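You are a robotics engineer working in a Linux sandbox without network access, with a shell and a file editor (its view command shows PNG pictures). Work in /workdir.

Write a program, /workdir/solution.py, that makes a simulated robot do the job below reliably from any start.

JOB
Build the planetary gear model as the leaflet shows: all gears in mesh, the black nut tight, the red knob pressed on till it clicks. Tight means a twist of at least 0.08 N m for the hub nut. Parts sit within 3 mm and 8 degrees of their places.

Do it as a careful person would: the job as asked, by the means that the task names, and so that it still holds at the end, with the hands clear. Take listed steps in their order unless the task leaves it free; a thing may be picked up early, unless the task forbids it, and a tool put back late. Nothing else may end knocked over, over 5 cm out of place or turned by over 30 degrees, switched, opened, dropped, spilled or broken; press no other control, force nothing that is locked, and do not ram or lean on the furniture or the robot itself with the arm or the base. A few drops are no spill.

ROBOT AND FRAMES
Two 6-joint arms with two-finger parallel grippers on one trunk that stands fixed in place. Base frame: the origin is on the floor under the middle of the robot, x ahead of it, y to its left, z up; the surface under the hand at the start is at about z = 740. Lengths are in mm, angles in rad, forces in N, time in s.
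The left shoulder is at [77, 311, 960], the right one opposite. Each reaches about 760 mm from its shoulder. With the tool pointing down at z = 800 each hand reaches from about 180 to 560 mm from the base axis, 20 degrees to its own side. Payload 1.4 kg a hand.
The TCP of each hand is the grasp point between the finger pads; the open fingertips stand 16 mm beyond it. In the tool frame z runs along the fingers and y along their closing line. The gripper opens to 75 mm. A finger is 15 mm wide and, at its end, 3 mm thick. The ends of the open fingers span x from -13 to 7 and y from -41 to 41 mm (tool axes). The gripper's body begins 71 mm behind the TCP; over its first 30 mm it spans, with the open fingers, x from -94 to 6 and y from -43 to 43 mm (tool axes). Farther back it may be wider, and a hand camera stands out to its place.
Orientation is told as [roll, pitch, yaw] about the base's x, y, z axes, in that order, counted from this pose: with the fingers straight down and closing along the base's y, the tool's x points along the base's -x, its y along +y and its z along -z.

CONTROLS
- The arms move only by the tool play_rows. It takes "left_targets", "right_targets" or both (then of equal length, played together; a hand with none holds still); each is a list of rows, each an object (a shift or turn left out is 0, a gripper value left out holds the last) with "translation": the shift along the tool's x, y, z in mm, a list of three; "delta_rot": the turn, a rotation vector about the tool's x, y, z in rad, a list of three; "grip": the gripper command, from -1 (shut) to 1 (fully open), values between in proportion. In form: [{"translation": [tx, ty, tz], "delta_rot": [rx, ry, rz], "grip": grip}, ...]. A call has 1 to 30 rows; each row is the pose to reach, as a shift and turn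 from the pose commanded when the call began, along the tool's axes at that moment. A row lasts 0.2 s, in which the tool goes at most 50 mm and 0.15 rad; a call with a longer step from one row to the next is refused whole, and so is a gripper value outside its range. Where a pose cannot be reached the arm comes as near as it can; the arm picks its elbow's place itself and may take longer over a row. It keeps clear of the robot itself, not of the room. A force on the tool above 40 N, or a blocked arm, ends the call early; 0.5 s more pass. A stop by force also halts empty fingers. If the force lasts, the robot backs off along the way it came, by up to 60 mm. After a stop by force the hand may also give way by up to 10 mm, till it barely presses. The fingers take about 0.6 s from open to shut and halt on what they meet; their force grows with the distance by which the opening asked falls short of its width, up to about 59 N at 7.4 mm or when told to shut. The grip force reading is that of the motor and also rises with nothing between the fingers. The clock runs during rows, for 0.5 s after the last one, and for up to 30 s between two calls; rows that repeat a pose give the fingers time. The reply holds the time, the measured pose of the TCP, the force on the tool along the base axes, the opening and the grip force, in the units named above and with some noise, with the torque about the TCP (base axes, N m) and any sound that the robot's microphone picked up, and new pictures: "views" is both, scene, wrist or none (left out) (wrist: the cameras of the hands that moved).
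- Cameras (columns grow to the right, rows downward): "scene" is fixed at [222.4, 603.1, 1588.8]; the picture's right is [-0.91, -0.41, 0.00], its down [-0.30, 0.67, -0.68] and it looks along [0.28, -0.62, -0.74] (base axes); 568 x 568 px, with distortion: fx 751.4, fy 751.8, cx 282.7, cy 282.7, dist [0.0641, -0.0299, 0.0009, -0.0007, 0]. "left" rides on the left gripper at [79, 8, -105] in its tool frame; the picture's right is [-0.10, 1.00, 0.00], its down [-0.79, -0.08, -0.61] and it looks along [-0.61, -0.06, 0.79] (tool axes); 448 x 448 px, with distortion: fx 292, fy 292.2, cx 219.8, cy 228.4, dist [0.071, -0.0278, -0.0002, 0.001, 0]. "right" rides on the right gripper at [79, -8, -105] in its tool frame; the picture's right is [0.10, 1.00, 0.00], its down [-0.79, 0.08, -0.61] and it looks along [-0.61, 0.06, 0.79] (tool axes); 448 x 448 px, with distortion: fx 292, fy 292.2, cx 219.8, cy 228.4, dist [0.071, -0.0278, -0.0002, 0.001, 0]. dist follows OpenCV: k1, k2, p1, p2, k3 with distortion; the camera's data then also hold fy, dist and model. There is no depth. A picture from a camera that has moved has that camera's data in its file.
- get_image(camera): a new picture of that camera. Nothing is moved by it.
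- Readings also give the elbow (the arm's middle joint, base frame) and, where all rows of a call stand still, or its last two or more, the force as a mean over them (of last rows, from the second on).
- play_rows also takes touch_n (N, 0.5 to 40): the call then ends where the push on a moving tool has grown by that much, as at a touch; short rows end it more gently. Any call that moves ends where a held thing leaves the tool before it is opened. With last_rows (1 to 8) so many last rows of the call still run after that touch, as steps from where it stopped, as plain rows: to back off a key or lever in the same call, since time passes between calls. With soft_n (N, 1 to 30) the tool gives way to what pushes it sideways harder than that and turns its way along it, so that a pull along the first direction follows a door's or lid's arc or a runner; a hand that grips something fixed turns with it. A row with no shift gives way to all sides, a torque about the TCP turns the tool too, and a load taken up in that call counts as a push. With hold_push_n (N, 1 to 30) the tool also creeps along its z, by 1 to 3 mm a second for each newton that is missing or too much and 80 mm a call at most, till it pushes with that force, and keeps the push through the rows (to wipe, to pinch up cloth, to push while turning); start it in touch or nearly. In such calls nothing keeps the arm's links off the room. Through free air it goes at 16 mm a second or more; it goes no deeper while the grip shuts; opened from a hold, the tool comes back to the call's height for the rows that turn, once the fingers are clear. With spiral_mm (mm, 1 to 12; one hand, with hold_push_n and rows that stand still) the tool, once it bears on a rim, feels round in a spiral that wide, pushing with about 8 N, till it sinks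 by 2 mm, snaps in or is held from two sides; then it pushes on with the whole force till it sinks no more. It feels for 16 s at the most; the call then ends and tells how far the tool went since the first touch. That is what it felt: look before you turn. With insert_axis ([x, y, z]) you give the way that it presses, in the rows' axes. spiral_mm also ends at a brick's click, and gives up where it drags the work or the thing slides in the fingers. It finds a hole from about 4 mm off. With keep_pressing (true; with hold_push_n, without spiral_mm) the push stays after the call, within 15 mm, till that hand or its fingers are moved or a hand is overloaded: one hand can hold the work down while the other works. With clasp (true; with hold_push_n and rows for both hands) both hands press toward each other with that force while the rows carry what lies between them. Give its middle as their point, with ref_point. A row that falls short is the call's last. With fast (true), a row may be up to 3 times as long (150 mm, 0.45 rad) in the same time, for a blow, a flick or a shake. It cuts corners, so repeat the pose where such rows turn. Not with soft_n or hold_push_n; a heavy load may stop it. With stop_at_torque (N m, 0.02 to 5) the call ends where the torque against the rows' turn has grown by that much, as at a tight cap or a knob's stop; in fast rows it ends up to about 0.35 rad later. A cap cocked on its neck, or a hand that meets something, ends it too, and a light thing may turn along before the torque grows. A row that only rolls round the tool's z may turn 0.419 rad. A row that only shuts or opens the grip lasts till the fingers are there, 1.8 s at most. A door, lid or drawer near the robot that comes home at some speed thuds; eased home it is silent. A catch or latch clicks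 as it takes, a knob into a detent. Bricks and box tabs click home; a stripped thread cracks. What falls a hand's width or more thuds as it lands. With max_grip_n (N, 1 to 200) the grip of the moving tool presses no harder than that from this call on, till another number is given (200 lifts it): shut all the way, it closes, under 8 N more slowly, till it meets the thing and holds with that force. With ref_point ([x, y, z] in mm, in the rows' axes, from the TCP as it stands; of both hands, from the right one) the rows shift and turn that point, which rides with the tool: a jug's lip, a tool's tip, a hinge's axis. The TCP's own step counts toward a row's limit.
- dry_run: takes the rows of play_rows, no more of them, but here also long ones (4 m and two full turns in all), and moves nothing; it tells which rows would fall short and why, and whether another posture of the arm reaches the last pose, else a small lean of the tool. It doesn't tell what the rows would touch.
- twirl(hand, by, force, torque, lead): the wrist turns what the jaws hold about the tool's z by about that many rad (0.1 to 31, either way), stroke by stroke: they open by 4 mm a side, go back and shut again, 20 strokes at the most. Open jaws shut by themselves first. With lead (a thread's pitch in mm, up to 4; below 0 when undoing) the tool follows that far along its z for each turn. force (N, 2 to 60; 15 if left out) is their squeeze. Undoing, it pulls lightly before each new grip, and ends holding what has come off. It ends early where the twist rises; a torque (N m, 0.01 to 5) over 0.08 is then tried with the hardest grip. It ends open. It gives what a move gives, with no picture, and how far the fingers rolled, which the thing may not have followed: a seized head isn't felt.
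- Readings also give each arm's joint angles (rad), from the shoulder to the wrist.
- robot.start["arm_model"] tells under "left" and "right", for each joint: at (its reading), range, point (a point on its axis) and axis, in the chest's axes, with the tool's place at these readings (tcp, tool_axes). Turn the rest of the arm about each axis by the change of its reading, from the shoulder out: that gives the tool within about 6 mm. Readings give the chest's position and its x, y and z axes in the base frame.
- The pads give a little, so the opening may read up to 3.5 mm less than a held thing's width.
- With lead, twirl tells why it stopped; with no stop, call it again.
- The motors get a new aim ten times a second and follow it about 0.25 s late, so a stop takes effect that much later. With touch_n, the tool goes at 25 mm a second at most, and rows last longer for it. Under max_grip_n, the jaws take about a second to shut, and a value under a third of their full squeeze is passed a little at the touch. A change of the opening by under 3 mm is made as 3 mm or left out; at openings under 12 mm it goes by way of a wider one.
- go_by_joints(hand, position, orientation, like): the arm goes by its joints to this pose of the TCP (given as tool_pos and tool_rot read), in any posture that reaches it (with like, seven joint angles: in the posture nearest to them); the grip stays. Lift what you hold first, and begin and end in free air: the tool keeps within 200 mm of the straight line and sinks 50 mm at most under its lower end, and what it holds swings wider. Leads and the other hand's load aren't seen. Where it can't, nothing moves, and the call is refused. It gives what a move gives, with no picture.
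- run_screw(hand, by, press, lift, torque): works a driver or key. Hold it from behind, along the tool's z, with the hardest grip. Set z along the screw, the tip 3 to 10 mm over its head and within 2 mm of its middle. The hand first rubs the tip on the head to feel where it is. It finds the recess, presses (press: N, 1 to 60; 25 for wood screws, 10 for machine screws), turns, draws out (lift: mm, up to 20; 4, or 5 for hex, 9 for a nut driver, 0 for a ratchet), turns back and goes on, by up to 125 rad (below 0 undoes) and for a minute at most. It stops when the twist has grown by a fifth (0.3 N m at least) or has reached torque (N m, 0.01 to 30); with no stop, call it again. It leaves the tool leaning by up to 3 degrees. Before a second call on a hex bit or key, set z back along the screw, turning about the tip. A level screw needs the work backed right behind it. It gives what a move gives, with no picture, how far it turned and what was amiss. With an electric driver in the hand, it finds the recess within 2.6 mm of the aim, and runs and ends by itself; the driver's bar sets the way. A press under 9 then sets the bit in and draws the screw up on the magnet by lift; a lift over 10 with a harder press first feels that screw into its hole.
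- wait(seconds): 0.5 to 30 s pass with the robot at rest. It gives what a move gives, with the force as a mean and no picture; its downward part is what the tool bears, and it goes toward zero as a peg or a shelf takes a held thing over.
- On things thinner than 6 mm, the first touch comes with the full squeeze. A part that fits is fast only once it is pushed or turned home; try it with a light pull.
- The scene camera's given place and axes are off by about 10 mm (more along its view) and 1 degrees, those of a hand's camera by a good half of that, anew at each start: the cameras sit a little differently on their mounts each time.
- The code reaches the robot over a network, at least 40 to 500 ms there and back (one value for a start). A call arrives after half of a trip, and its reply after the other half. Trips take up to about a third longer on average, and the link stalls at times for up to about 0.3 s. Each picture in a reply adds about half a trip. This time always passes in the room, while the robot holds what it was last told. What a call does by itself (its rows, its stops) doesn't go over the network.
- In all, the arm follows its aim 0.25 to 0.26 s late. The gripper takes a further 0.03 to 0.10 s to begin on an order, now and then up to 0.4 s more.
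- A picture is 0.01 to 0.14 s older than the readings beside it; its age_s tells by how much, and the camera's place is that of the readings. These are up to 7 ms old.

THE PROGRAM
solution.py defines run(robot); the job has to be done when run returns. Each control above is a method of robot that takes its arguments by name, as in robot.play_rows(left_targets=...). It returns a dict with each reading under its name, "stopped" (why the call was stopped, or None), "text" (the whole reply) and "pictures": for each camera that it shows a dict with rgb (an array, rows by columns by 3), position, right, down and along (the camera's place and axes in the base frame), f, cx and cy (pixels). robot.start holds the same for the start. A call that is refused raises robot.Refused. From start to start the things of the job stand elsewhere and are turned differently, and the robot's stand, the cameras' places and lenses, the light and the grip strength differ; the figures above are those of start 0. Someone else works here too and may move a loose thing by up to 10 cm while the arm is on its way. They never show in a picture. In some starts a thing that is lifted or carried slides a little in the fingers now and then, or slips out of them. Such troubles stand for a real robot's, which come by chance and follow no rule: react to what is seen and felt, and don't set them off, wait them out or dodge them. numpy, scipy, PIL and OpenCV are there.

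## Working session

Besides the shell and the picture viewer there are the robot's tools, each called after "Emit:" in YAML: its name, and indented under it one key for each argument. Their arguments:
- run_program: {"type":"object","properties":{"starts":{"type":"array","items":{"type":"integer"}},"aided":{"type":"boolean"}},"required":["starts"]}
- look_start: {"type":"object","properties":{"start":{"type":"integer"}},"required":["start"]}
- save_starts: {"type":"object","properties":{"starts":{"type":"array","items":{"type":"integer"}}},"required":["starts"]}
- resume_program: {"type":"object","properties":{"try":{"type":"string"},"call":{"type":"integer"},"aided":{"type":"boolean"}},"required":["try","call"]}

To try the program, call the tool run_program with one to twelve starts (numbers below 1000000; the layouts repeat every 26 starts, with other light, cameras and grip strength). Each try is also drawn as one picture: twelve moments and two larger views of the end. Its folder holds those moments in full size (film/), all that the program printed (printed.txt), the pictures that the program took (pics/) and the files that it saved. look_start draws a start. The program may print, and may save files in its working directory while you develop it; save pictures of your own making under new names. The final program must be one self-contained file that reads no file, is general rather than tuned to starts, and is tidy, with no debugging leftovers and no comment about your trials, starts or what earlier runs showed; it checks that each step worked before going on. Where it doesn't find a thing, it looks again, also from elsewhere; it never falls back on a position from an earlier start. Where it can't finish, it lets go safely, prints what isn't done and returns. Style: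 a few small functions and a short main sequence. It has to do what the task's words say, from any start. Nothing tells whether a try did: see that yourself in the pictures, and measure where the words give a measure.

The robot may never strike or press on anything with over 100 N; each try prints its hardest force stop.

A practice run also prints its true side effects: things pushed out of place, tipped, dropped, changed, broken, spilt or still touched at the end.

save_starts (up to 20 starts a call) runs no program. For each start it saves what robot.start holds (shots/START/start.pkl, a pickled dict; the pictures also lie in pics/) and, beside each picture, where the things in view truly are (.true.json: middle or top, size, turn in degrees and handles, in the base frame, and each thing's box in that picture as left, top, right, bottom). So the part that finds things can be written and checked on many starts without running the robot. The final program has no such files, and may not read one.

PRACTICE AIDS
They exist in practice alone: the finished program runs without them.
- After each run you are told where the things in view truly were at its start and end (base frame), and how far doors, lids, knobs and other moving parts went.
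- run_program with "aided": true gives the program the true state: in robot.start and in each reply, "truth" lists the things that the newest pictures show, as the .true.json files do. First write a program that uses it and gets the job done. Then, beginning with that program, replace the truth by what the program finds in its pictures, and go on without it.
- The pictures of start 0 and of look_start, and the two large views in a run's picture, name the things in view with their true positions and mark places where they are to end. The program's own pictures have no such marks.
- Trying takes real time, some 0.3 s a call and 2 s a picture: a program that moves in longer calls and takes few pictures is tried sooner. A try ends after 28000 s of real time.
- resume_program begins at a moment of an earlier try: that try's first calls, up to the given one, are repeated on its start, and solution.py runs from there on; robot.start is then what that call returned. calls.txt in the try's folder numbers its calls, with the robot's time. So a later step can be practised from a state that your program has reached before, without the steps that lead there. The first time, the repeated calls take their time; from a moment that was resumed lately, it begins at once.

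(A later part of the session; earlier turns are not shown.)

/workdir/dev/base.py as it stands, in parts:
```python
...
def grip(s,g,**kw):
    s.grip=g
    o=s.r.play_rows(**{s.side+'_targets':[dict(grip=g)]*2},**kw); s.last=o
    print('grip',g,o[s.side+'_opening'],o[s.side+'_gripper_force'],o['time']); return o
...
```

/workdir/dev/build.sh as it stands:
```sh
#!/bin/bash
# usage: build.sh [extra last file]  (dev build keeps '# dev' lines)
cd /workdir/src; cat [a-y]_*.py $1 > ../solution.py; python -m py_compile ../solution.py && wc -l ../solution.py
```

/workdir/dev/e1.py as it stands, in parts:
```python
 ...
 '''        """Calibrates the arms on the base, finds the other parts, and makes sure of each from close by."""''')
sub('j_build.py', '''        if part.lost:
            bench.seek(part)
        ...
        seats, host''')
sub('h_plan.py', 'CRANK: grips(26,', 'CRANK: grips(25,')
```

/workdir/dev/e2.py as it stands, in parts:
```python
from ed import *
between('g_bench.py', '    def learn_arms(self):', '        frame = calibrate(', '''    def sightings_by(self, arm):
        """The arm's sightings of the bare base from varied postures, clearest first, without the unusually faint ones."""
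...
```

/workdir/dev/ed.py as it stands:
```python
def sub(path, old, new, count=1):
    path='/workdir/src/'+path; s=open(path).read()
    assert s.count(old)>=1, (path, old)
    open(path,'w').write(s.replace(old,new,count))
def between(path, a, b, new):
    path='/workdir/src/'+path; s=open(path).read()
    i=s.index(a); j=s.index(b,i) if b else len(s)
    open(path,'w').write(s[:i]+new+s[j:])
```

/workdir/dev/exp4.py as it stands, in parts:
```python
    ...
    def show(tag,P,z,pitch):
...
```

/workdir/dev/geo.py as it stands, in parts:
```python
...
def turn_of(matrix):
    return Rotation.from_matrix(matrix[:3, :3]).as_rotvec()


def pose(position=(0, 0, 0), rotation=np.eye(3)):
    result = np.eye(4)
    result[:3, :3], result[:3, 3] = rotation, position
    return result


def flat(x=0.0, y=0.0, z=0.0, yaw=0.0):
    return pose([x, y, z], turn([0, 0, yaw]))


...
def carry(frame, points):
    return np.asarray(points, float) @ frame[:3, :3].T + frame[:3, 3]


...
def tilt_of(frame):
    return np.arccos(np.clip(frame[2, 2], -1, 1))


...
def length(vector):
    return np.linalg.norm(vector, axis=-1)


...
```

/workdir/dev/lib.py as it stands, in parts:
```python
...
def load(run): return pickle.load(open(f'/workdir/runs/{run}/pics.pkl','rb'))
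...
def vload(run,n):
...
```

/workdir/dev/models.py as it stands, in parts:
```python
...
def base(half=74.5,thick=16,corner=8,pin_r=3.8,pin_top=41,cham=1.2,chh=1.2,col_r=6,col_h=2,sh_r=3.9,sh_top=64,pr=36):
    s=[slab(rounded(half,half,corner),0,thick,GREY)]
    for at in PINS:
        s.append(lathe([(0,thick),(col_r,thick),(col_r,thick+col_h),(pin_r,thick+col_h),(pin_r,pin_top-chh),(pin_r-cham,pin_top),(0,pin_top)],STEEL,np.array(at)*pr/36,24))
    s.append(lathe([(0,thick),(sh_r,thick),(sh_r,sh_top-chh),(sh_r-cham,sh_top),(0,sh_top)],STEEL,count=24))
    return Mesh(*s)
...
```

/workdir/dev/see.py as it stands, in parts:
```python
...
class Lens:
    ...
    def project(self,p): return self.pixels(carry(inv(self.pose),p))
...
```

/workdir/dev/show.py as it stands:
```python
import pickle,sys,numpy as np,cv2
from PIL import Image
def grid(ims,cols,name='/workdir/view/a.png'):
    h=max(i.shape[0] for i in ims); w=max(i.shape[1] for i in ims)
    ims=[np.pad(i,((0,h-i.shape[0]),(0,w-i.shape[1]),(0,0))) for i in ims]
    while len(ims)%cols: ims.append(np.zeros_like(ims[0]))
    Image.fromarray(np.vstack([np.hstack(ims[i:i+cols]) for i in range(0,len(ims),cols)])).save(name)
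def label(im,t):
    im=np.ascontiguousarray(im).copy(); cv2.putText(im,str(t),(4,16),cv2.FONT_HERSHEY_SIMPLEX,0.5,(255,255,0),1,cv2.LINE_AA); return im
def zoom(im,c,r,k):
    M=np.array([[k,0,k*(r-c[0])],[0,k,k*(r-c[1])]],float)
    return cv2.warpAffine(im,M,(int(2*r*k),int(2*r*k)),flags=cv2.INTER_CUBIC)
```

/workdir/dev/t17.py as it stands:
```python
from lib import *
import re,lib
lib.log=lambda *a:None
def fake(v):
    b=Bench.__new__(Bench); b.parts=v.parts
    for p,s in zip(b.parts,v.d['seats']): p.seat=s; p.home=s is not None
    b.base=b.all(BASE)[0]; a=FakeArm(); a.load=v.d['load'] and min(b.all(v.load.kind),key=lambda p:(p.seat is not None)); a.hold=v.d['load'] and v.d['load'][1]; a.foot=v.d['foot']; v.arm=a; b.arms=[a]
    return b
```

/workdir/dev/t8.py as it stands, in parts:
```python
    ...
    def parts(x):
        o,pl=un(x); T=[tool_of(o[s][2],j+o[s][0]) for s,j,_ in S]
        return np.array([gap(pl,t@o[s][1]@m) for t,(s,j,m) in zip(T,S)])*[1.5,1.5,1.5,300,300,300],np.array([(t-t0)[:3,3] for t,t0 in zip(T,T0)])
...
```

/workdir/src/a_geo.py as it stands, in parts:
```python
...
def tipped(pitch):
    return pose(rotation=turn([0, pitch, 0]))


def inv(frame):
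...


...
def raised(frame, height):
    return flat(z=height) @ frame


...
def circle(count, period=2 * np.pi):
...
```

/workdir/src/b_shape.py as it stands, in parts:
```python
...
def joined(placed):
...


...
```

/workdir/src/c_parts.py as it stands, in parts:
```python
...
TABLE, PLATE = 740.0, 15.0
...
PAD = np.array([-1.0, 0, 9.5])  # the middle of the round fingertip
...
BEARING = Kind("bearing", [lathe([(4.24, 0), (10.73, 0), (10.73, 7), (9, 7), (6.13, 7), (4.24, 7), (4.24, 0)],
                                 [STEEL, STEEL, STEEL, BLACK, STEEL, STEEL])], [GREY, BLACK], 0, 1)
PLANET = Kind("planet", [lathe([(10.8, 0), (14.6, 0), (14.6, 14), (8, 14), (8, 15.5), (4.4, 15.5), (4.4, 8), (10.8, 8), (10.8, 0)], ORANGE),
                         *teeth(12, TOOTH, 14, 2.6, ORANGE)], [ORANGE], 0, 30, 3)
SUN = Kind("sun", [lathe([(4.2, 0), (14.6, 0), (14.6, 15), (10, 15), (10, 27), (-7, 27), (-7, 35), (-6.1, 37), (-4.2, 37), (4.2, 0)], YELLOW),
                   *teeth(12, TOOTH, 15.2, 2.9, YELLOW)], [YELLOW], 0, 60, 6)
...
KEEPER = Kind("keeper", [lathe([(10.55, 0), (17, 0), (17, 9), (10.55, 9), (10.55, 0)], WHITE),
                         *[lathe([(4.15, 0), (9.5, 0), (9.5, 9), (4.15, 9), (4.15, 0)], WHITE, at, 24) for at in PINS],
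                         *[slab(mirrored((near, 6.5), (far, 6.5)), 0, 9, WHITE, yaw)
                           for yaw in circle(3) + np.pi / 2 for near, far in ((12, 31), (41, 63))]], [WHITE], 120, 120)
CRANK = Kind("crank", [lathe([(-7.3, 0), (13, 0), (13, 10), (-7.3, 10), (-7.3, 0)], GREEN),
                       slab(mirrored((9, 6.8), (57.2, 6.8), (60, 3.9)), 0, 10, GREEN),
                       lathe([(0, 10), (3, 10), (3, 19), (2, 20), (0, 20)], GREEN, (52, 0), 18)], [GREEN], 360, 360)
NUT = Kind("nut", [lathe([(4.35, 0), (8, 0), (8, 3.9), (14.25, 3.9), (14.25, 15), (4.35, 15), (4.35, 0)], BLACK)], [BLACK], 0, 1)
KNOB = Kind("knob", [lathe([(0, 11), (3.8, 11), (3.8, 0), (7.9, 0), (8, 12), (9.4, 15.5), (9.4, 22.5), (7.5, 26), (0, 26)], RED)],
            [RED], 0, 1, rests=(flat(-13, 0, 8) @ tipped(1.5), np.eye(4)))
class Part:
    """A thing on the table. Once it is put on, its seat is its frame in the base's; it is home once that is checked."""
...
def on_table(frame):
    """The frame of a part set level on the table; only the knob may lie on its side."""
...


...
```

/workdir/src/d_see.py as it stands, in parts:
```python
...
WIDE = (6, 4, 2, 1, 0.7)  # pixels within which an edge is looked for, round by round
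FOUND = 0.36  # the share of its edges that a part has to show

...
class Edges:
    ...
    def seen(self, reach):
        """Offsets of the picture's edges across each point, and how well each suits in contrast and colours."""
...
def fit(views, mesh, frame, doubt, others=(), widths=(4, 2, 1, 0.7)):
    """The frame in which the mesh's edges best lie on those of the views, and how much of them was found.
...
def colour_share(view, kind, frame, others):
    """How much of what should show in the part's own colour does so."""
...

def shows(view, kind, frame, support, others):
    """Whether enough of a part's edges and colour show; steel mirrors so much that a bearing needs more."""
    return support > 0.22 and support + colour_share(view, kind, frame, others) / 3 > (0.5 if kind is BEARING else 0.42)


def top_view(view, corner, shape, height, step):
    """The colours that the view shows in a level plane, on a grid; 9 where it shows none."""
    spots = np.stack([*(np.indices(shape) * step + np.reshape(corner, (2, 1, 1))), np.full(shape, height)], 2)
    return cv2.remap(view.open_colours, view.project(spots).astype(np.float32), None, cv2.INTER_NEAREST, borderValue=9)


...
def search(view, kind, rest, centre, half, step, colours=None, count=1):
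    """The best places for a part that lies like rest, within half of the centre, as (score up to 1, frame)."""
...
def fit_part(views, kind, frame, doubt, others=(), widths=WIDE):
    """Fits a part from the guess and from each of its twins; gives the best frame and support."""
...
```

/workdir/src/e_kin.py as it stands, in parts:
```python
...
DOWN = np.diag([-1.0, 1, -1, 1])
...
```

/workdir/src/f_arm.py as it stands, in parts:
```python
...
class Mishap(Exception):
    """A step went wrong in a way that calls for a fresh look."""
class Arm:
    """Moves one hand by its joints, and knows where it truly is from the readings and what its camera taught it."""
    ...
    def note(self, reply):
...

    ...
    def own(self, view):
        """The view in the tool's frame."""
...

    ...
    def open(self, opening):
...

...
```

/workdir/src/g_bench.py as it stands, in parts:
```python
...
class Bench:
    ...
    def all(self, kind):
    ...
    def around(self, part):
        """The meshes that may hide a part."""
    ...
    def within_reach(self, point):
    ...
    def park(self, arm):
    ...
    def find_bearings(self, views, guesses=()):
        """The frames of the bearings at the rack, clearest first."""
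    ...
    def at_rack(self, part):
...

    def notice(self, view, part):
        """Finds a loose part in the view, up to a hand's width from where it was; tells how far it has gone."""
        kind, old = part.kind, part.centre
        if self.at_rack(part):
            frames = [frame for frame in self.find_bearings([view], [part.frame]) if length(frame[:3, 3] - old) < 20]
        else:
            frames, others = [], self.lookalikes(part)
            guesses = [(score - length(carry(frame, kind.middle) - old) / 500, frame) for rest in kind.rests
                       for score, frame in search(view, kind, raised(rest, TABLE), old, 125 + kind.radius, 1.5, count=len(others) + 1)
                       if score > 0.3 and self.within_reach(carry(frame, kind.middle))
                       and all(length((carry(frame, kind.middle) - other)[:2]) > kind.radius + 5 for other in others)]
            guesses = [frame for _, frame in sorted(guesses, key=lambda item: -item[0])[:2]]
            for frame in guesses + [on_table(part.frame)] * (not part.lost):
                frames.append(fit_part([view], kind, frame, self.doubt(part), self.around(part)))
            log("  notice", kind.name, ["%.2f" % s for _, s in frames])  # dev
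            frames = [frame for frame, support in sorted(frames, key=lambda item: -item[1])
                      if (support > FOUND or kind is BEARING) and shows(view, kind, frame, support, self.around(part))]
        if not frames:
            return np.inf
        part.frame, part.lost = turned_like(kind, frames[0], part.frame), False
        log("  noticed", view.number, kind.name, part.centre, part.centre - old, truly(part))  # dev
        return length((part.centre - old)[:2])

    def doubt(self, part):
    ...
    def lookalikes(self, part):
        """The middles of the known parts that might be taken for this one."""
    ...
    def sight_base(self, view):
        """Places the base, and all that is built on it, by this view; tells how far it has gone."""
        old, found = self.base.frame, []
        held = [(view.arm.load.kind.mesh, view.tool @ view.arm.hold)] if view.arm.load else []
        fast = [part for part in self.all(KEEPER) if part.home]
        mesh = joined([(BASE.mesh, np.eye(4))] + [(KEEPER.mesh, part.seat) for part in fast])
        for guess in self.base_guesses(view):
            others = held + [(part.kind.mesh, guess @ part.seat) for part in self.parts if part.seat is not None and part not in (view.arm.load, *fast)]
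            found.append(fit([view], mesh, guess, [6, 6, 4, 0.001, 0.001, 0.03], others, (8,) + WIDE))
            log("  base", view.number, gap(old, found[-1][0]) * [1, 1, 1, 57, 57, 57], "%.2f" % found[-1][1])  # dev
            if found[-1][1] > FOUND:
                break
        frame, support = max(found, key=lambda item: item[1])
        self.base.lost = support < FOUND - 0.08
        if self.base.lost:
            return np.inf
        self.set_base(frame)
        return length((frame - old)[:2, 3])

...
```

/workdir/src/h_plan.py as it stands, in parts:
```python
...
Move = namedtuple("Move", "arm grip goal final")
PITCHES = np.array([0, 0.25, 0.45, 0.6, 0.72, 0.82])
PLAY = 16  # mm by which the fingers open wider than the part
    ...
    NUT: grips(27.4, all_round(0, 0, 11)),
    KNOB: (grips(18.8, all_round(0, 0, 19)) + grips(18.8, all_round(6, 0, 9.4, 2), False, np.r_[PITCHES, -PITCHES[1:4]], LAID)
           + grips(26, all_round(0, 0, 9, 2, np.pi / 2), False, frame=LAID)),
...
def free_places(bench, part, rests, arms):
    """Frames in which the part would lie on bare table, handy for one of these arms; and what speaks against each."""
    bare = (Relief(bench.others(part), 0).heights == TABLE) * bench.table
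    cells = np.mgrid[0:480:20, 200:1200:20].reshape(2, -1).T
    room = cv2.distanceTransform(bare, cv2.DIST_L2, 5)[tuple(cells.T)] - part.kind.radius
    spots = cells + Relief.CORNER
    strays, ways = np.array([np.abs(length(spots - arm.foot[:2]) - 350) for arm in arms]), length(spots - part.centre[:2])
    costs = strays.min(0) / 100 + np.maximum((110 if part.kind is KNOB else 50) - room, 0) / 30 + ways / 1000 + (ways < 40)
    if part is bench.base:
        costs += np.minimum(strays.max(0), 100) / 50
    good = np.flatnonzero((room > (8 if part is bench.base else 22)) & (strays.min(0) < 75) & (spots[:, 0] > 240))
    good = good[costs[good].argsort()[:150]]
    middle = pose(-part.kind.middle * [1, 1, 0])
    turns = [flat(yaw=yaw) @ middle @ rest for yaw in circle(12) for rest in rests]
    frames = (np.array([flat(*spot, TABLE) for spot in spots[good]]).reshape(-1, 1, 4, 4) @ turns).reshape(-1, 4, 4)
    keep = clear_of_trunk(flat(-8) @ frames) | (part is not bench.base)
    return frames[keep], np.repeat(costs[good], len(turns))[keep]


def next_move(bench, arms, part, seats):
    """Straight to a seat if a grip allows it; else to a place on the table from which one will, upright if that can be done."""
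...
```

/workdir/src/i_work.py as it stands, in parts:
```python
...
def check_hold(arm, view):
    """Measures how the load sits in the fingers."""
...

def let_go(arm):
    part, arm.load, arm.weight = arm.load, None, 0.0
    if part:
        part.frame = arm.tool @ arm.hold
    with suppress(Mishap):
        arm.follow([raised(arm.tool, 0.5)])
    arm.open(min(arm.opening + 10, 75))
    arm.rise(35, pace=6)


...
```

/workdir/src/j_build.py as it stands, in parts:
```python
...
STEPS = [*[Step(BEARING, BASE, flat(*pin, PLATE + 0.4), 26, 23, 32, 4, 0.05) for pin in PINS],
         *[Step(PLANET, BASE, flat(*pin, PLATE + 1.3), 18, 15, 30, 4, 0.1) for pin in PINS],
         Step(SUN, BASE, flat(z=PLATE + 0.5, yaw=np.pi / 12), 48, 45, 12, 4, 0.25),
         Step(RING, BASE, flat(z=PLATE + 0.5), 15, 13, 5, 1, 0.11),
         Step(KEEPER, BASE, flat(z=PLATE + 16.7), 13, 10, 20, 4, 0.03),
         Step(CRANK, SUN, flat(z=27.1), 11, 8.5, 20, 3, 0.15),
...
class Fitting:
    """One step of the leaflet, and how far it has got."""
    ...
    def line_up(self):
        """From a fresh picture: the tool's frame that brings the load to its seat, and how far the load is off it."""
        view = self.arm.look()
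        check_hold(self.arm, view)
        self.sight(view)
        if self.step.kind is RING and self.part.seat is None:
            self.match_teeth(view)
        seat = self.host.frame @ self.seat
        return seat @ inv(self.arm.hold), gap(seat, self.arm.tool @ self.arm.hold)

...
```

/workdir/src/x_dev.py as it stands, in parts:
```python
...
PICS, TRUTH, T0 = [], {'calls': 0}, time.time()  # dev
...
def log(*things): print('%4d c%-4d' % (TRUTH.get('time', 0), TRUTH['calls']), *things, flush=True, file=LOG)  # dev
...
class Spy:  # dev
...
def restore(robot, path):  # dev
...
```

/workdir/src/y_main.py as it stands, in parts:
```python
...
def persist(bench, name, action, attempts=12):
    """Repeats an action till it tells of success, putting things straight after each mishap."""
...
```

```bash
cd /workdir/dev; python - <<'EOF'
from lib import *
ims=[]
for n in (65,66,67,68,69,71,72,73,75,80,82,83):
    v=vload('030_start64',n); c=v.project(v.load.centre if v.load else np.array([373,442,775.]))
    ims.append(label(zoom((255*(v.rgb/255.)**0.7).astype(np.uint8),c,56,3),n))
for n in (85,86,89,152):
    v=vload('030_start64',n); im=v.rgb.copy(); cv2.circle(im,tuple(v.project(np.array([344,570,743.])).astype(int).tolist()),14,(0,255,255),1); ims.append(label(cv2.resize(im,(336,336)),n))
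grid(ims,4)
EOF
```

```text
(no output)
```

View /workdir/view/a.png

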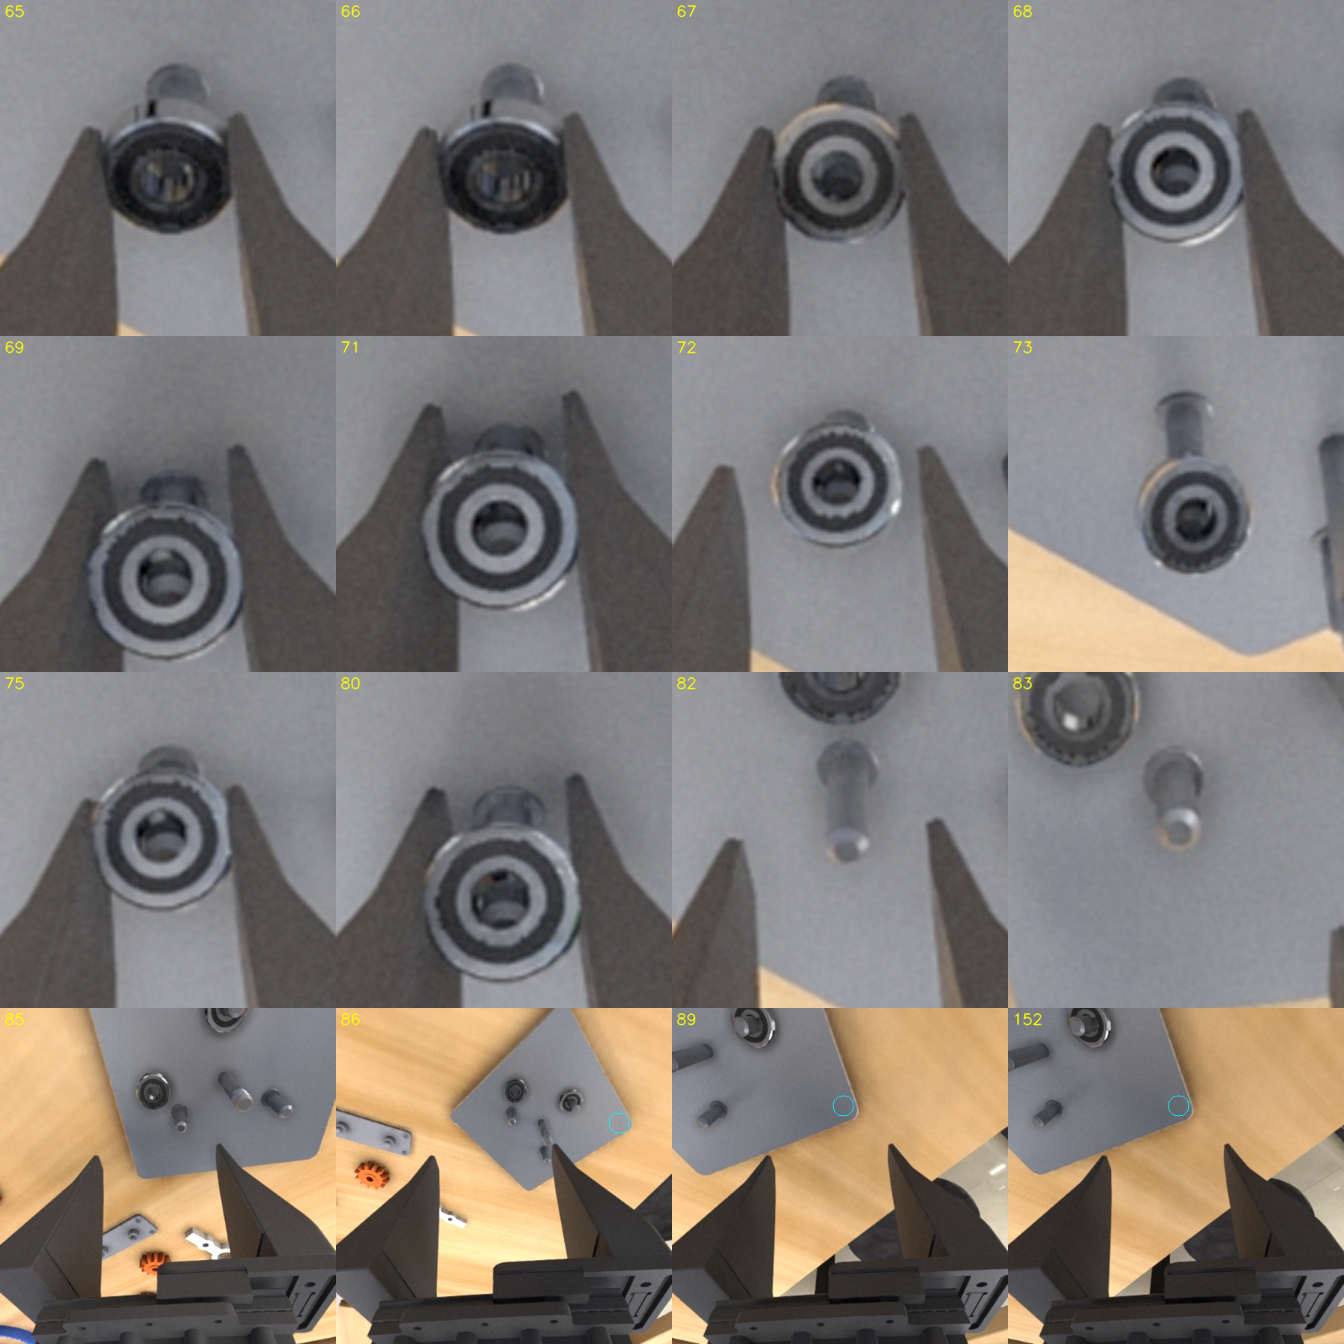

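```bash
cd /workdir/dev; cat > t27.py <<'EOF'
from lib import *
import re,lib,collections
lib.log=lambda *a:None
res=collections.defaultdict(list)
for f in sorted(glob.glob('../runs/%s/log.txt'%sys.argv[1])):
    run=f.split('/')[2]
    for l in open(f):
        m=re.search(r' hold (\d+) ',l)
        if m: n=int(m[1])
        m=re.search(r' press (\S+) .* tilt (\d+)',l)
        if m and (m[1] in('0.25','0.7') or int(m[2])>8):
            v=vload(run,n); kind=v.load.kind; hold=v.d['load'][1]; v.pose=v.d['mount']; v.blockers=[(me,np.eye(4)) for me,_ in v.blockers]
            mesh=joined([(kind.mesh,inv(pose(PAD))@hold)])
            a=fit([v],mesh,pose(PAD),[2,0.6,1.2,0.012,0.03,0.05],widths=WIDE)
            t=[fit([v],mesh,pose(PAD)@tipped(p),[3,0.6,3,0.012,0.12,0.05],widths=WIDE) for p in (-0.6,0.6)]
            b=max(t,key=lambda x:x[1])
            res[kind.name].append((b[1]-a[1],run[9:],n,int(m[2]),round(a[1],2),round(np.degrees(turn_of(b[0])[1]))))
for k,r in res.items():
    r.sort(reverse=True); print(k,len(r),'max true tilt',sorted(x[3] for x in r)[-16:]); print('   ',' | '.join('%.2f %s %d t%d s%.2f p%d'%x for x in r[:20 if k=='bearing' else 4]))
EOF
(python t27.py '030_start6*' > /tmp/a.txt &  python t27.py '030_start7*'; wait; cat /tmp/a.txt); grep -h "settle" ../runs/030*/log.txt | awk '{for(i=1;i<=NF;i++) if($i=="col") print $5, $(i+1), $(i-1)}' | sort -k1,1 -k2,2n | awk '{c[$1]++; if(c[$1]<=7) printf "%s %s(%s); ", $1,$2,$3}'
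```

```text
bearing 30 max true tilt [1, 1, 1, 1, 1, 1, 2, 2, 2, 2, 2, 2, 2, 2, 2, 2]
    -0.00 71 54 t1 s0.37 p3 | -0.00 71 69 t1 s0.34 p39 | -0.01 72 76 t1 s0.29 p4 | -0.01 70 76 t1 s0.27 p4 | -0.01 71 56 t1 s0.32 p-32 | -0.02 70 63 t1 s0.25 p-34 | -0.02 70 74 t1 s0.31 p23 | -0.02 72 74 t2 s0.30 p-22 | -0.02 70 89 t1 s0.31 p-37 | -0.03 73 66 t2 s0.34 p-32 | -0.03 71 82 t1 s0.33 p-33 | -0.04 71 80 t1 s0.38 p-34 | -0.04 71 67 t1 s0.39 p-37 | -0.04 72 61 t2 s0.32 p-25 | -0.05 74 71 t0 s0.40 p-31 | -0.05 72 63 t1 s0.33 p-31 | -0.05 70 61 t2 s0.37 p-35 | -0.05 70 87 t1 s0.38 p-37 | -0.06 73 64 t1 s0.38 p-39 | -0.07 74 50 t0 s0.47 p-34
planet 16 max true tilt [0, 0, 0, 0, 0, 0, 0, 0, 1, 1, 1, 1, 1, 1, 1, 1]
    0.00 70 108 t0 s0.35 p1 | 0.00 73 115 t0 s0.33 p-1 | -0.00 73 126 t1 s0.38 p1 | -0.08 70 97 t1 s0.28 p36
sun 8 max true tilt [0, 0, 0, 0, 0, 0, 0, 1]
    -0.07 71 126 t0 s0.47 p5 | -0.08 73 136 t0 s0.45 p7 | -0.11 73 134 t1 s0.49 p11 | -0.11 71 124 t0 s0.52 p7
ring 4 max true tilt [0, 0, 0, 1]
    -0.31 70 144 t0 s0.45 p-36 | -0.32 71 133 t1 s0.48 p-28 | -0.33 73 143 t0 s0.49 p-33 | -0.34 74 125 t0 s0.47 p-37
keeper 4 max true tilt [0, 0, 0, 0]
    -0.18 74 134 t0 s0.53 p-30 | -0.26 73 156 t0 s0.63 p-17 | -0.30 70 156 t0 s0.60 p-21 | -0.37 71 146 t0 s0.66 p-23
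crank 4 max true tilt [0, 0, 0, 0]
    -0.08 70 168 t0 s0.39 p-30 | -0.15 74 146 t0 s0.54 p-14 | -0.16 71 155 t0 s0.49 p-28 | -0.21 73 165 t0 s0.51 p-22
nut 4 max true tilt [0, 0, 0, 0]
    0.00 70 175 t0 s0.39 p2 | -0.02 73 172 t0 s0.35 p3 | -0.06 71 162 t0 s0.32 p-35 | -0.24 74 153 t0 s0.59 p-39
knob 10 max true tilt [1, 1, 1, 2, 2, 2, 2, 3, 3, 4]
    -0.15 71 197 t2 s0.56 p30 | -0.18 71 195 t2 s0.56 p31 | -0.19 71 191 t3 s0.53 p32 | -0.20 74 182 t3 s0.60 p32
bearing 54 max true tilt [2, 2, 2, 3, 28, 42, 44, 44, 44, 46, 46, 46, 47, 49, 51, 53]
    0.32 64 71 t44 s0.36 p-35 | 0.29 64 70 t44 s0.39 p-36 | 0.26 64 81 t53 s0.40 p-40 | 0.22 64 78 t47 s0.46 p-39 | 0.22 64 75 t44 s0.46 p-36 | 0.22 64 77 t46 s0.46 p-38 | 0.21 64 68 t42 s0.48 p-34 | 0.21 64 76 t46 s0.46 p-37 | 0.20 64 79 t49 s0.46 p-40 | 0.17 64 69 t46 s0.33 p52 | 0.15 64 67 t28 s0.49 p-36 | 0.03 61 83 t1 s0.25 p43 | 0.02 64 80 t51 s0.40 p34 | 0.01 61 70 t2 s0.25 p-34 | -0.00 65 92 t1 s0.29 p42 | -0.00 65 90 t2 s0.30 p21 | -0.01 67 50 t1 s0.39 p-32 | -0.01 61 57 t1 s0.23 p-33 | -0.01 67 60 t0 s0.38 p-33 | -0.01 65 71 t2 s0.27 p21
planet 22 max true tilt [0, 0, 1, 1, 1, 1, 1, 1, 1, 1, 1, 1, 1, 1, 1, 2]
    -0.08 62 93 t1 s0.35 p37 | -0.10 61 113 t2 s0.35 p33 | -0.11 61 100 t1 s0.33 p31 | -0.12 69 101 t0 s0.34 p43
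sun 12 max true tilt [0, 0, 0, 0, 0, 0, 0, 0, 1, 1, 1, 1]
    -0.08 61 122 t1 s0.43 p8 | -0.10 62 124 t0 s0.48 p8 | -0.10 65 131 t0 s0.40 p-38 | -0.10 69 129 t0 s0.43 p12
ring 6 max true tilt [0, 0, 0, 0, 1, 1]
    -0.26 67 143 t0 s0.46 p-30 | -0.31 68 130 t0 s0.47 p-31 | -0.31 62 131 t0 s0.51 p-33 | -0.31 61 129 t1 s0.43 p-32
keeper 10 max true tilt [0, 0, 0, 0, 0, 0, 1, 1, 1, 1]
    -0.11 67 164 t0 s0.51 p-20 | -0.12 65 149 t0 s0.47 p-23 | -0.12 67 160 t1 s0.57 p-33 | -0.14 68 139 t0 s0.51 p-35
crank 7 max true tilt [0, 0, 0, 0, 1, 1, 1]
    -0.03 65 161 t0 s0.47 p-2 | -0.12 62 152 t0 s0.50 p-4 | -0.15 67 173 t1 s0.51 p-7 | -0.18 69 161 t1 s0.48 p-13
nut 6 max true tilt [0, 0, 0, 0, 0, 0]
    0.00 69 168 t0 s0.36 p2 | -0.01 67 187 t0 s0.46 p1 | -0.01 61 155 t0 s0.31 p2 | -0.01 62 159 t0 s0.40 p2
knob 12 max true tilt [1, 1, 1, 1, 2, 2, 2, 2, 2, 3, 3, 4]
    -0.17 62 182 t1 s0.55 p27 | -0.18 61 184 t1 s0.59 p22 | -0.18 68 186 t2 s0.51 p28 | -0.18 67 220 t2 s0.62 p28
bearing 0.16(0.30); bearing 0.18(0.27); bearing 0.26(0.26); bearing 0.28(0.37); bearing 0.82(0.53); bearing 0.89(0.58); bearing 0.91(0.52); crank 0.43(0.38); crank 0.47(0.37); crank 0.47(0.39); crank 0.48(0.43); crank 0.49(0.39); crank 0.54(0.42); crank 0.54(0.44); keeper 0.74(0.63); keeper 0.80(0.61); keeper 0.84(0.63); keeper 0.86(0.60); keeper 0.86(0.65); keeper 0.86(0.65); keeper 0.87(0.65); knob 0.88(0.56); knob 0.88(0.60); knob 0.89(0.52); knob 0.89(0.53); knob 0.91(0.50); knob 0.91(0.56); knob 0.92(0.57); nut 0.88(0.56); nut 0.91(0.42); nut 0.92(0.24); nut 0.92(0.24); nut 0.92(0.26); nut 0.92(0.27); nut 0.92(0.30); planet 0.67(0.44); planet 0.68(0.46); planet 0.69(0.41); planet 0.71(0.43); planet 0.71(0.44); planet 0.71(0.45); planet 0.72(0.43); ring 0.93(0.49); ring 0.93(0.56); ring 0.94(0.56); ring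 0.95(0.55); ring 0.95(0.56); ring 0.96(0.53); ring 0.97(0.55); sun 0.10(0.25); sun 0.10(0.29); sun 0.12(0.30); sun 0.13(0.24); sun 0.13(0.30); sun 0.15(0.30); sun 0.21(0.34); 
```

```bash
cd /workdir/dev; python - <<'EOF'
import re,glob,collections,numpy as np
d=collections.defaultdict(list); b=[]; r=[]; st=collections.defaultdict(list)
for f in sorted(glob.glob('../runs/030*/log.txt')):
    run=f.split('/')[2][9:]; step=''
    for l in open(f):
        m=re.search(r'checkpoint the (\w+ \w+)',l)
        if m: step=m[1]
        m=re.search(r"notice (\w+) \[(.+)\]",l)
        if m and m[1]==step.split()[0] or m and step.startswith('parts'): d[m[1]].append((max(map(float,re.findall(r'0\.\d+',m[2]))),run))
        m=re.search(r"  base (\d+) \[.*\] (0\.\d+)",l)
        if m: st[step].append((float(m[2]),run))
        m=re.search(r"   bearing \[.*\] \S+ (0\.\d+) ",l)
        if m: r.append((float(m[1]),run))
for k,v in d.items(): print(k,len(v),sorted(v)[:8])
for k,v in st.items(): print('base in',k,len(v),sorted(v)[:8])
print(sorted(r)[:12])
EOF
```

```text
rack 12 [(0.49, '72'), (0.51, '68'), (0.52, '73'), (0.54, '65'), (0.54, '69'), (0.55, '61'), (0.56, '62'), (0.56, '67')]
knob 66 [(0.38, '61'), (0.46, '67'), (0.5, '65'), (0.5, '68'), (0.51, '70'), (0.52, '62'), (0.52, '73'), (0.55, '65')]
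ring 40 [(0.51, '61'), (0.51, '65'), (0.52, '61'), (0.53, '61'), (0.54, '65'), (0.55, '72'), (0.55, '74'), (0.56, '62')]
planet 177 [(0.03, '62'), (0.36, '72'), (0.38, '65'), (0.41, '69'), (0.45, '72'), (0.46, '61'), (0.46, '61'), (0.46, '68')]
crank 40 [(0.56, '65'), (0.57, '65'), (0.57, '67'), (0.58, '74'), (0.59, '62'), (0.59, '67'), (0.59, '69'), (0.59, '73')]
nut 36 [(0.45, '69'), (0.46, '65'), (0.47, '72'), (0.49, '61'), (0.5, '68'), (0.51, '73'), (0.53, '61'), (0.53, '61')]
sun 42 [(0.46, '61'), (0.49, '61'), (0.49, '68'), (0.5, '65'), (0.5, '68'), (0.5, '68'), (0.5, '72'), (0.52, '65')]
keeper 44 [(0.55, '70'), (0.56, '61'), (0.57, '61'), (0.57, '62'), (0.57, '65'), (0.57, '65'), (0.57, '65'), (0.57, '69')]
bearing 40 [(0.0, '64'), (0.31, '64'), (0.32, '61'), (0.34, '61'), (0.34, '64'), (0.34, '64'), (0.36, '64'), (0.39, '64')]
base in bearing put 329 [(0.3, '73'), (0.37, '73'), (0.38, '61'), (0.38, '73'), (0.39, '61'), (0.4, '61'), (0.41, '61'), (0.42, '61')]
base in planet put 206 [(0.13, '67'), (0.37, '61'), (0.37, '61'), (0.38, '61'), (0.38, '61'), (0.42, '61'), (0.42, '67'), (0.42, '72')]
base in sun put 73 [(0.51, '69'), (0.52, '61'), (0.52, '61'), (0.52, '69'), (0.53, '61'), (0.54, '69'), (0.55, '65'), (0.55, '70')]
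base in ring put 73 [(0.37, '62'), (0.37, '62'), (0.37, '62'), (0.38, '61'), (0.38, '62'), (0.39, '61'), (0.39, '61'), (0.41, '61')]
base in keeper put 66 [(0.44, '67'), (0.44, '67'), (0.45, '67'), (0.45, '67'), (0.45, '67'), (0.45, '67'), (0.46, '67'), (0.46, '67')]
base in crank put 71 [(0.39, '74'), (0.5, '61'), (0.5, '61'), (0.5, '74'), (0.51, '61'), (0.53, '61'), (0.53, '73'), (0.54, '61')]
base in nut put 50 [(0.5, '61'), (0.53, '61'), (0.54, '61'), (0.54, '61'), (0.56, '61'), (0.56, '74'), (0.57, '65'), (0.57, '69')]
base in nut tightened 110 [(0.49, '61'), (0.49, '61'), (0.49, '61'), (0.49, '61'), (0.5, '61'), (0.5, '61'), (0.5, '61'), (0.5, '61')]
base in knob put 108 [(0.39, '71'), (0.4, '68'), (0.43, '65'), (0.44, '68'), (0.45, '65'), (0.46, '61'), (0.46, '61'), (0.46, '65')]
[(0.3, '71'), (0.3, '71'), (0.36, '61'), (0.39, '72'), (0.4, '68'), (0.4, '72'), (0.41, '72'), (0.42, '61'), (0.42, '65'), (0.42, '65'), (0.42, '68'), (0.42, '72')]
```

```bash
cd /workdir/dev; cat > e3.py <<'EOF'
from ed import *
between('d_see.py','def shows(','def top_view','''def shows(view, kind, frame, support, others):
    """Whether enough of a part's edges, of its colour, and of both together show. The bearing's mirroring steel suits
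    many things, so it needs more; the nut's inner edges are black on black."""
    share = colour_share(view, kind, frame, others)
    least = {BEARING: (0.22, 0.3, 0.5), NUT: (0.15, 0.3, 0.42)}.get(kind, (0.22, 0.05, 0.42))
    return np.greater([support, share, support + share / 3], least).all()


''')
between('g_bench.py','    def notice(self','        if not frames:','''    def floor(self, point):
        """How high over the table a loose part lies at this point: it may have fallen onto the base's plate."""
        return PLATE * (np.abs(carry(inv(self.base.frame), point)[:2]).max() < 68)

    def candidates(self, view, part):
        """The likeliest frames of a loose part in the view, up to a hand's width from where it was."""
        kind, others, old, found = part.kind, self.lookalikes(part), part.centre, []
        for rest, floor in product(kind.rests, {0, self.floor(old)}):
            colours = kind.colours[-1:] if floor else kind.colours
            for score, frame in search(view, kind, raised(rest, TABLE + floor), old, 125 + kind.radius, 1.5, colours, len(others) + 2):
                middle = carry(frame, kind.middle)
                apart = all(length((middle - other)[:2]) > kind.radius + 5 for other in others)
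                if score > (0.15 if floor else 0.3) and apart and self.within_reach(middle) and self.floor(middle) == floor:
                    found.append((score + floor / 100 - length(middle - old) / 500, frame))
        frames = [frame for _, frame in sorted(found, key=lambda item: -item[0])]
        return frames[:3] if part.lost else [*frames[:2], raised(on_table(part.frame), self.floor(old))]

    def notice(self, view, part):
        """Finds a loose part in the view; tells how far it has gone."""
        kind, old = part.kind, part.centre
        if self.at_rack(part):
            frames = [frame for frame in self.find_bearings([view], [part.frame]) if length(frame[:3, 3] - old) < 20]
        else:
            tries = [fit_part([view], kind, frame, self.doubt(part), self.around(part)) for frame in self.candidates(view, part)]
            log("  notice", kind.name, ["%.2f" % s for _, s in tries])  # dev
            frames = [frame for frame, support in sorted(tries, key=lambda item: -item[1])
                      if (support > FAINT or kind is BEARING) and shows(view, kind, frame, support, self.around(part))]
''')
sub('d_see.py','FOUND = 0.36  # the share of its edges that a part has to show','FOUND, FAINT = 0.36, 0.3  # the share of its edges that a part shows when it is found for sure, and at the least')
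sub('g_bench.py','support < FOUND - 0.08','support < FAINT - 0.02')
sub('i_work.py','def let_go(arm):','''def has_tipped(arm, view):
    """Whether the load has swung far round between the pads."""
    mesh = joined([(arm.load.kind.mesh, inv(pose(PAD)) @ arm.hold)])
    level, *swung = [fit([arm.own(view)], mesh, pose(PAD) @ tipped(pitch), [3, 0.6, 3, 0.012, 0.04, 0.05], widths=WIDE)[1] for pitch in (0, -0.6, 0.6)]
    return max(swung) > level + 0.1


def let_go(arm):''')
sub('j_build.py','''        check_hold(self.arm, view)
''','''        check_hold(self.arm, view)
        if has_tipped(self.arm, view):
            self.part.seat = None
            raise Mishap(f"the {self.part.kind.name} has tipped in the fingers")
''')
sub('h_plan.py','PITCHES = np.array([0, 0.25, 0.45, 0.6, 0.72, 0.82])','PITCHES = (0, 0.25, 0.45, 0.6, 0.72, 0.82, -0.45)')
sub('h_plan.py','np.r_[PITCHES, -PITCHES[1:4]]','(*PITCHES, -0.25, -0.6)')
EOF
python e3.py; cat > t28.py <<'EOF'
from t17 import *
import collections
res=collections.defaultdict(list)
for f in sorted(glob.glob('../runs/%s/log.txt'%sys.argv[1])):
    run=f.split('/')[2]; seen=set()
    for l in open(f):
        m=re.search(r' hold (\d+) ',l)
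        if m and m[1] not in seen:
            seen.add(m[1]); n=int(m[1]); v=vload(run,n); kind=v.load.kind; hold=v.d['load'][1]
            a=Arm.__new__(Arm); a.mount=v.d['mount']; a.load=v.load; a.hold=hold; a.opening=v.opening
            try: check_hold(a,v)
            except Mishap: continue
            mesh=joined([(kind.mesh,inv(pose(PAD))@a.hold)])
            s=[fit([a.own(v)],mesh,pose(PAD)@tipped(p),[3,0.6,3,0.012,0.04,0.05],widths=WIDE)[1] for p in (0,-0.6,0.6)]
            res[kind.name].append((max(s[1:])-s[0],run[9:],n,s[0]))
for k,r in res.items():
    r.sort(reverse=True); print(k,len(r),' | '.join('%.2f %s %d s%.2f'%x for x in r[:18 if k=='bearing' else 4]))
EOF
time (python t28.py '030_start6[1-7]' > /tmp/a.txt &  python t28.py '030_start7*'; wait; cat /tmp/a.txt)
```

```text
bearing 113 0.07 74 62 s0.27 | 0.03 71 57 s0.28 | 0.01 71 83 s0.34 | 0.00 70 63 s0.24 | 0.00 70 62 s0.35 | 0.00 71 81 s0.38 | -0.00 70 77 s0.27 | -0.01 70 64 s0.26 | -0.01 71 69 s0.34 | -0.01 70 75 s0.29 | -0.01 70 89 s0.30 | -0.02 70 60 s0.37 | -0.02 71 56 s0.32 | -0.02 70 74 s0.31 | -0.02 70 90 s0.30 | -0.02 71 82 s0.32 | -0.02 73 67 s0.32 | -0.02 70 76 s0.28
planet 84 -0.06 70 98 s0.27 | -0.08 70 97 s0.28 | -0.11 70 96 s0.29 | -0.12 73 116 s0.31
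sun 29 -0.14 73 135 s0.42 | -0.15 71 126 s0.47 | -0.15 71 125 s0.47 | -0.15 74 114 s0.44
ring 28 -0.31 70 145 s0.46 | -0.31 70 144 s0.45 | -0.31 71 135 s0.48 | -0.31 70 143 s0.46
keeper 21 -0.15 74 133 s0.52 | -0.19 74 134 s0.53 | -0.20 74 132 s0.60 | -0.21 74 131 s0.62
crank 18 -0.08 70 168 s0.38 | -0.09 70 167 s0.41 | -0.19 71 154 s0.48 | -0.19 71 155 s0.50
nut 16 -0.05 73 172 s0.34 | -0.07 71 162 s0.34 | -0.08 71 161 s0.35 | -0.08 70 174 s0.37
knob 37 -0.18 74 169 s0.55 | -0.18 71 197 s0.56 | -0.19 74 182 s0.58 | -0.19 71 193 s0.54
bearing 117 0.30 64 70 s0.38 | 0.26 64 69 s0.41 | 0.26 64 71 s0.42 | 0.22 64 81 s0.44 | 0.22 64 78 s0.46 | 0.22 64 77 s0.46 | 0.21 64 75 s0.47 | 0.21 64 76 s0.46 | 0.21 64 68 s0.49 | 0.20 64 79 s0.47 | 0.16 64 67 s0.49 | 0.05 64 80 s0.45 | 0.02 61 84 s0.25 | 0.02 61 70 s0.25 | 0.01 61 83 s0.25 | 0.00 61 71 s0.25 | 0.00 61 58 s0.24 | -0.01 65 73 s0.29
planet 70 -0.08 62 94 s0.34 | -0.10 62 93 s0.35 | -0.10 62 92 s0.36 | -0.10 61 100 s0.33
sun 26 -0.12 65 131 s0.40 | -0.12 65 130 s0.42 | -0.13 67 132 s0.44 | -0.14 67 133 s0.45
ring 24 -0.27 67 145 s0.47 | -0.27 67 144 s0.46 | -0.28 67 143 s0.47 | -0.29 62 132 s0.49
keeper 32 -0.11 67 158 s0.56 | -0.11 67 163 s0.54 | -0.11 67 157 s0.55 | -0.12 67 160 s0.57
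crank 21 -0.16 65 160 s0.46 | -0.17 62 152 s0.50 | -0.18 65 161 s0.47 | -0.18 65 158 s0.47
nut 18 -0.08 61 153 s0.34 | -0.08 65 171 s0.33 | -0.08 65 170 s0.32 | -0.09 61 152 s0.42
knob 34 -0.00 61 171 s0.66 | -0.16 67 211 s0.57 | -0.17 62 182 s0.54 | -0.17 61 185 s0.57
real	1m0.834s
user	1m55.841s
sys	0m2.511s
```

```bash
cd /workdir/dev; python - <<'EOF'
from ed import *
sub('i_work.py','level + 0.1','level + 0.11')
EOF
cat > t29.py <<'EOF'
from t17 import *
lib.log=print
for n in 85,86,87,89,99:
    v=vload('030_start64',n); b=fake(v); b.table=pickle.load(open('../runs/030_start64/c0257.pkl','rb'))['table']; TRUTH['truth']=v.d['truth']
    p=[p for p in b.all(BEARING) if p.seat is None and not b.at_rack(p)][0]; p.lost=True
    if n==99: p.frame=flat(373,444,TABLE)
    print(n,p.centre,b.notice(v,p))
class R: pass
lib.log=lambda *a:None
b=restore(R(),'../runs/030_start72/c0407.pkl')
p=[p for p in b.all(PLANET) if p.seat is None][0]; b.parts.remove(p)
for kind in PLANET,BEARING,SUN,NUT,KNOB,CRANK,KEEPER:
  print(kind.name)
  for x in 180,195,210,230:
    row=[]
    for y in -300,-150,0,100,250:
        q=Part(kind,flat(x,y,TABLE,np.random.rand()*6)@pose(-kind.middle*[1,1,0])@kind.rests[0]); b.parts.append(q)
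        m=next_move(b,b.arms,q,[]); b.parts.remove(q)
        row.append('%s%.2f'%(m.arm.side[0],tilt_of(q.frame@m.grip.frame@DOWN)) if m else '  -  ')
    print('  ',x,row,flush=True)
EOF
time python t29.py
```

```text
  notice bearing ['0.66', '0.00', '0.00']
  noticed 85 bearing [347.03 438.81 755.8 ] [-22.71  -4.59  12.3 ] TRUE-me [ 2.97 -4.81  1.2 ] foot [754.0, 761.0] tilt 180 yaw -82.0
85 [369.74 443.39 743.5 ] 23.16715159239372
  notice bearing ['0.62', '0.20', '0.32']
  noticed 86 bearing [347.07 438.39 756.36] [-22.67  -5.    12.86] TRUE-me [ 2.93 -4.39  0.64] foot [754.0, 761.0] tilt 180 yaw -82.0
86 [369.74 443.39 743.5 ] 23.215871172646196
  notice bearing ['0.62', '0.22', '0.26']
  noticed 87 bearing [347.73 438.82 756.88] [-22.02  -4.58  13.38] TRUE-me [ 2.27 -4.82  0.12] foot [754.0, 761.0] tilt 180 yaw -82.0
87 [369.74 443.39 743.5 ] 22.48686869892875
  notice bearing ['0.12']
89 [344.15 571.16 743.5 ] inf
  notice bearing ['0.58', '0.20', '0.30']
  noticed 99 bearing [347.89 438.34 755.16] [-25.11  -5.66  11.66] TRUE-me [ 2.11 -4.34  2.84] foot [754.0, 761.0] tilt 180 yaw -82.0
99 [373.  444.  743.5] 25.73928976175242
planet
   180 ['  -  ', '  -  ', '  -  ', '  -  ', '  -  ']
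   195 ['  -  ', '  -  ', '  -  ', '  -  ', '  -  ']
   210 ['r0.45', 'r0.45', 'r0.45', 'l0.45', 'l0.45']
   230 ['r0.45', 'r0.45', 'r0.45', 'l0.45', 'l0.45']
bearing
   180 ['  -  ', '  -  ', '  -  ', '  -  ', '  -  ']
   195 ['  -  ', '  -  ', '  -  ', '  -  ', '  -  ']
   210 ['r0.45', 'r0.45', 'r0.45', 'l0.45', 'l0.45']
   230 ['r0.45', 'r0.45', 'r0.45', 'l0.45', 'l0.45']
sun
   180 ['  -  ', '  -  ', '  -  ', '  -  ', '  -  ']
   195 ['  -  ', '  -  ', '  -  ', '  -  ', '  -  ']
   210 ['r0.45', 'r0.45', 'r0.45', 'l0.45', 'l0.45']
   230 ['r0.00', 'r0.00', 'l0.00', 'l0.45', 'l0.00']
nut
   180 ['  -  ', '  -  ', '  -  ', '  -  ', '  -  ']
   195 ['  -  ', '  -  ', '  -  ', '  -  ', '  -  ']
   210 ['r0.45', 'r0.45', 'r0.45', 'l0.45', 'l0.45']
   230 ['r0.45', 'r0.45', 'r0.45', 'l0.45', 'l0.45']
knob
   180 ['  -  ', '  -  ', '  -  ', '  -  ', '  -  ']
   195 ['  -  ', '  -  ', '  -  ', 'l0.68', '  -  ']
   210 ['r0.45', 'r0.45', 'l0.45', 'l0.45', 'l0.68']
   230 ['r0.68', 'r0.60', 'r0.45', 'r0.60', 'l0.25']
crank
   180 ['r0.45', 'r0.45', '  -  ', '  -  ', '  -  ']
   195 ['  -  ', '  -  ', 'l0.45', 'l0.45', 'l0.45']
   210 ['r0.45', 'r0.45', 'r0.45', 'r0.45', 'l0.45']
   230 ['r0.00', 'r0.45', 'r0.00', 'r0.00', 'l0.45']
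keeper
   180 ['r0.45', 'r0.45', 'l0.45', 'l0.45', 'l0.45']
   195 ['r0.45', 'r0.45', 'r0.45', 'l0.45', 'l0.45']
   210 ['r0.45', 'r0.45', 'r0.45', 'l0.45', 'l0.45']
   230 ['r0.00', 'r0.45', 'r0.45', 'r0.00', 'l0.00']
real	0m30.425s
user	0m30.352s
sys	0m0.064s
```

```bash
cd /workdir/dev; python - <<'EOF'
from ed import *
sub('h_plan.py','''    costs = strays.min(0) / 100 + np.maximum((110 if part.kind is KNOB else 50) - room, 0) / 30 + ways / 1000 + (ways < 40)
''','''    cramp = np.maximum((110 if part.kind is KNOB else 50) - room, 0) / 30 + np.maximum(310 - spots[:, 0], 0) / 50
    costs = strays.min(0) / 100 + cramp + ways / 1000 + (ways < 40)
''')
EOF
cd ..; sed -n '1,3p;205,208p;256,259p' runs/030_start64/calls.txt; sed -n '406,409p' runs/030_start72/calls.txt; ls runs/030_start64/c0[12]*
cat > src/z_res.py <<'EOF'
def run(robot):
    t = robot.start['time']
    run, cp, view, first, last = min([(402, ('030_start64', 257, 67, 1, 3)), (521, ('030_start64', 257, None, 1, 3)), (844, ('030_start72', 407, None, 5, 6))], key=lambda c: abs(c[0] - t))[1]
    bench = restore(Spy(robot), '/workdir/runs/%s/c%04d.pkl' % (run, cp))
    for arm in bench.arms: arm.note(robot.start); arm.unsure = True
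    for p in bench.parts: p.home = p.seat is not None
    jobs = [Fitting(bench, step) for step in STEPS[first:last]]
    if view:
        d = pickle.load(open('/workdir/runs/%s/v%03d.pkl' % (run, view), 'rb')); arm = bench.arms[1]; job = jobs[0]
        part = [p for p in bench.parts if p.lost][0]; part.lost = False
        arm.load, arm.hold, arm.grip, job.arm, job.part = part, d['load'][1], -1, arm, part
        with suppress(Mishap): persist(bench, 'tilted', job.work_in, 1)
    for job in jobs: persist(bench, job.step.kind.name, job.attempt)
    for arm in bench.arms: bench.park(arm)
EOF
dev/build.sh z_res.py
```

```text
1 0.9 s play_rows
2 2.2 s wait
3 3.2 s go_by_joints
205 402.9 s play_rows
206 403.1 s get_image
207 409.6 s play_rows
208 409.9 s get_image
256 519.2 s play_rows
257 521.6 s play_rows
258 522.7 s play_rows
259 527.1 s play_rows
406 842.3 s play_rows
407 844.7 s play_rows
408 845.9 s play_rows
409 847.3 s play_rows
runs/030_start64/c0118.pkl
runs/030_start64/c0154.pkl
runs/030_start64/c0184.pkl
runs/030_start64/c0245.pkl
runs/030_start64/c0257.pkl
1756 ../solution.py
```

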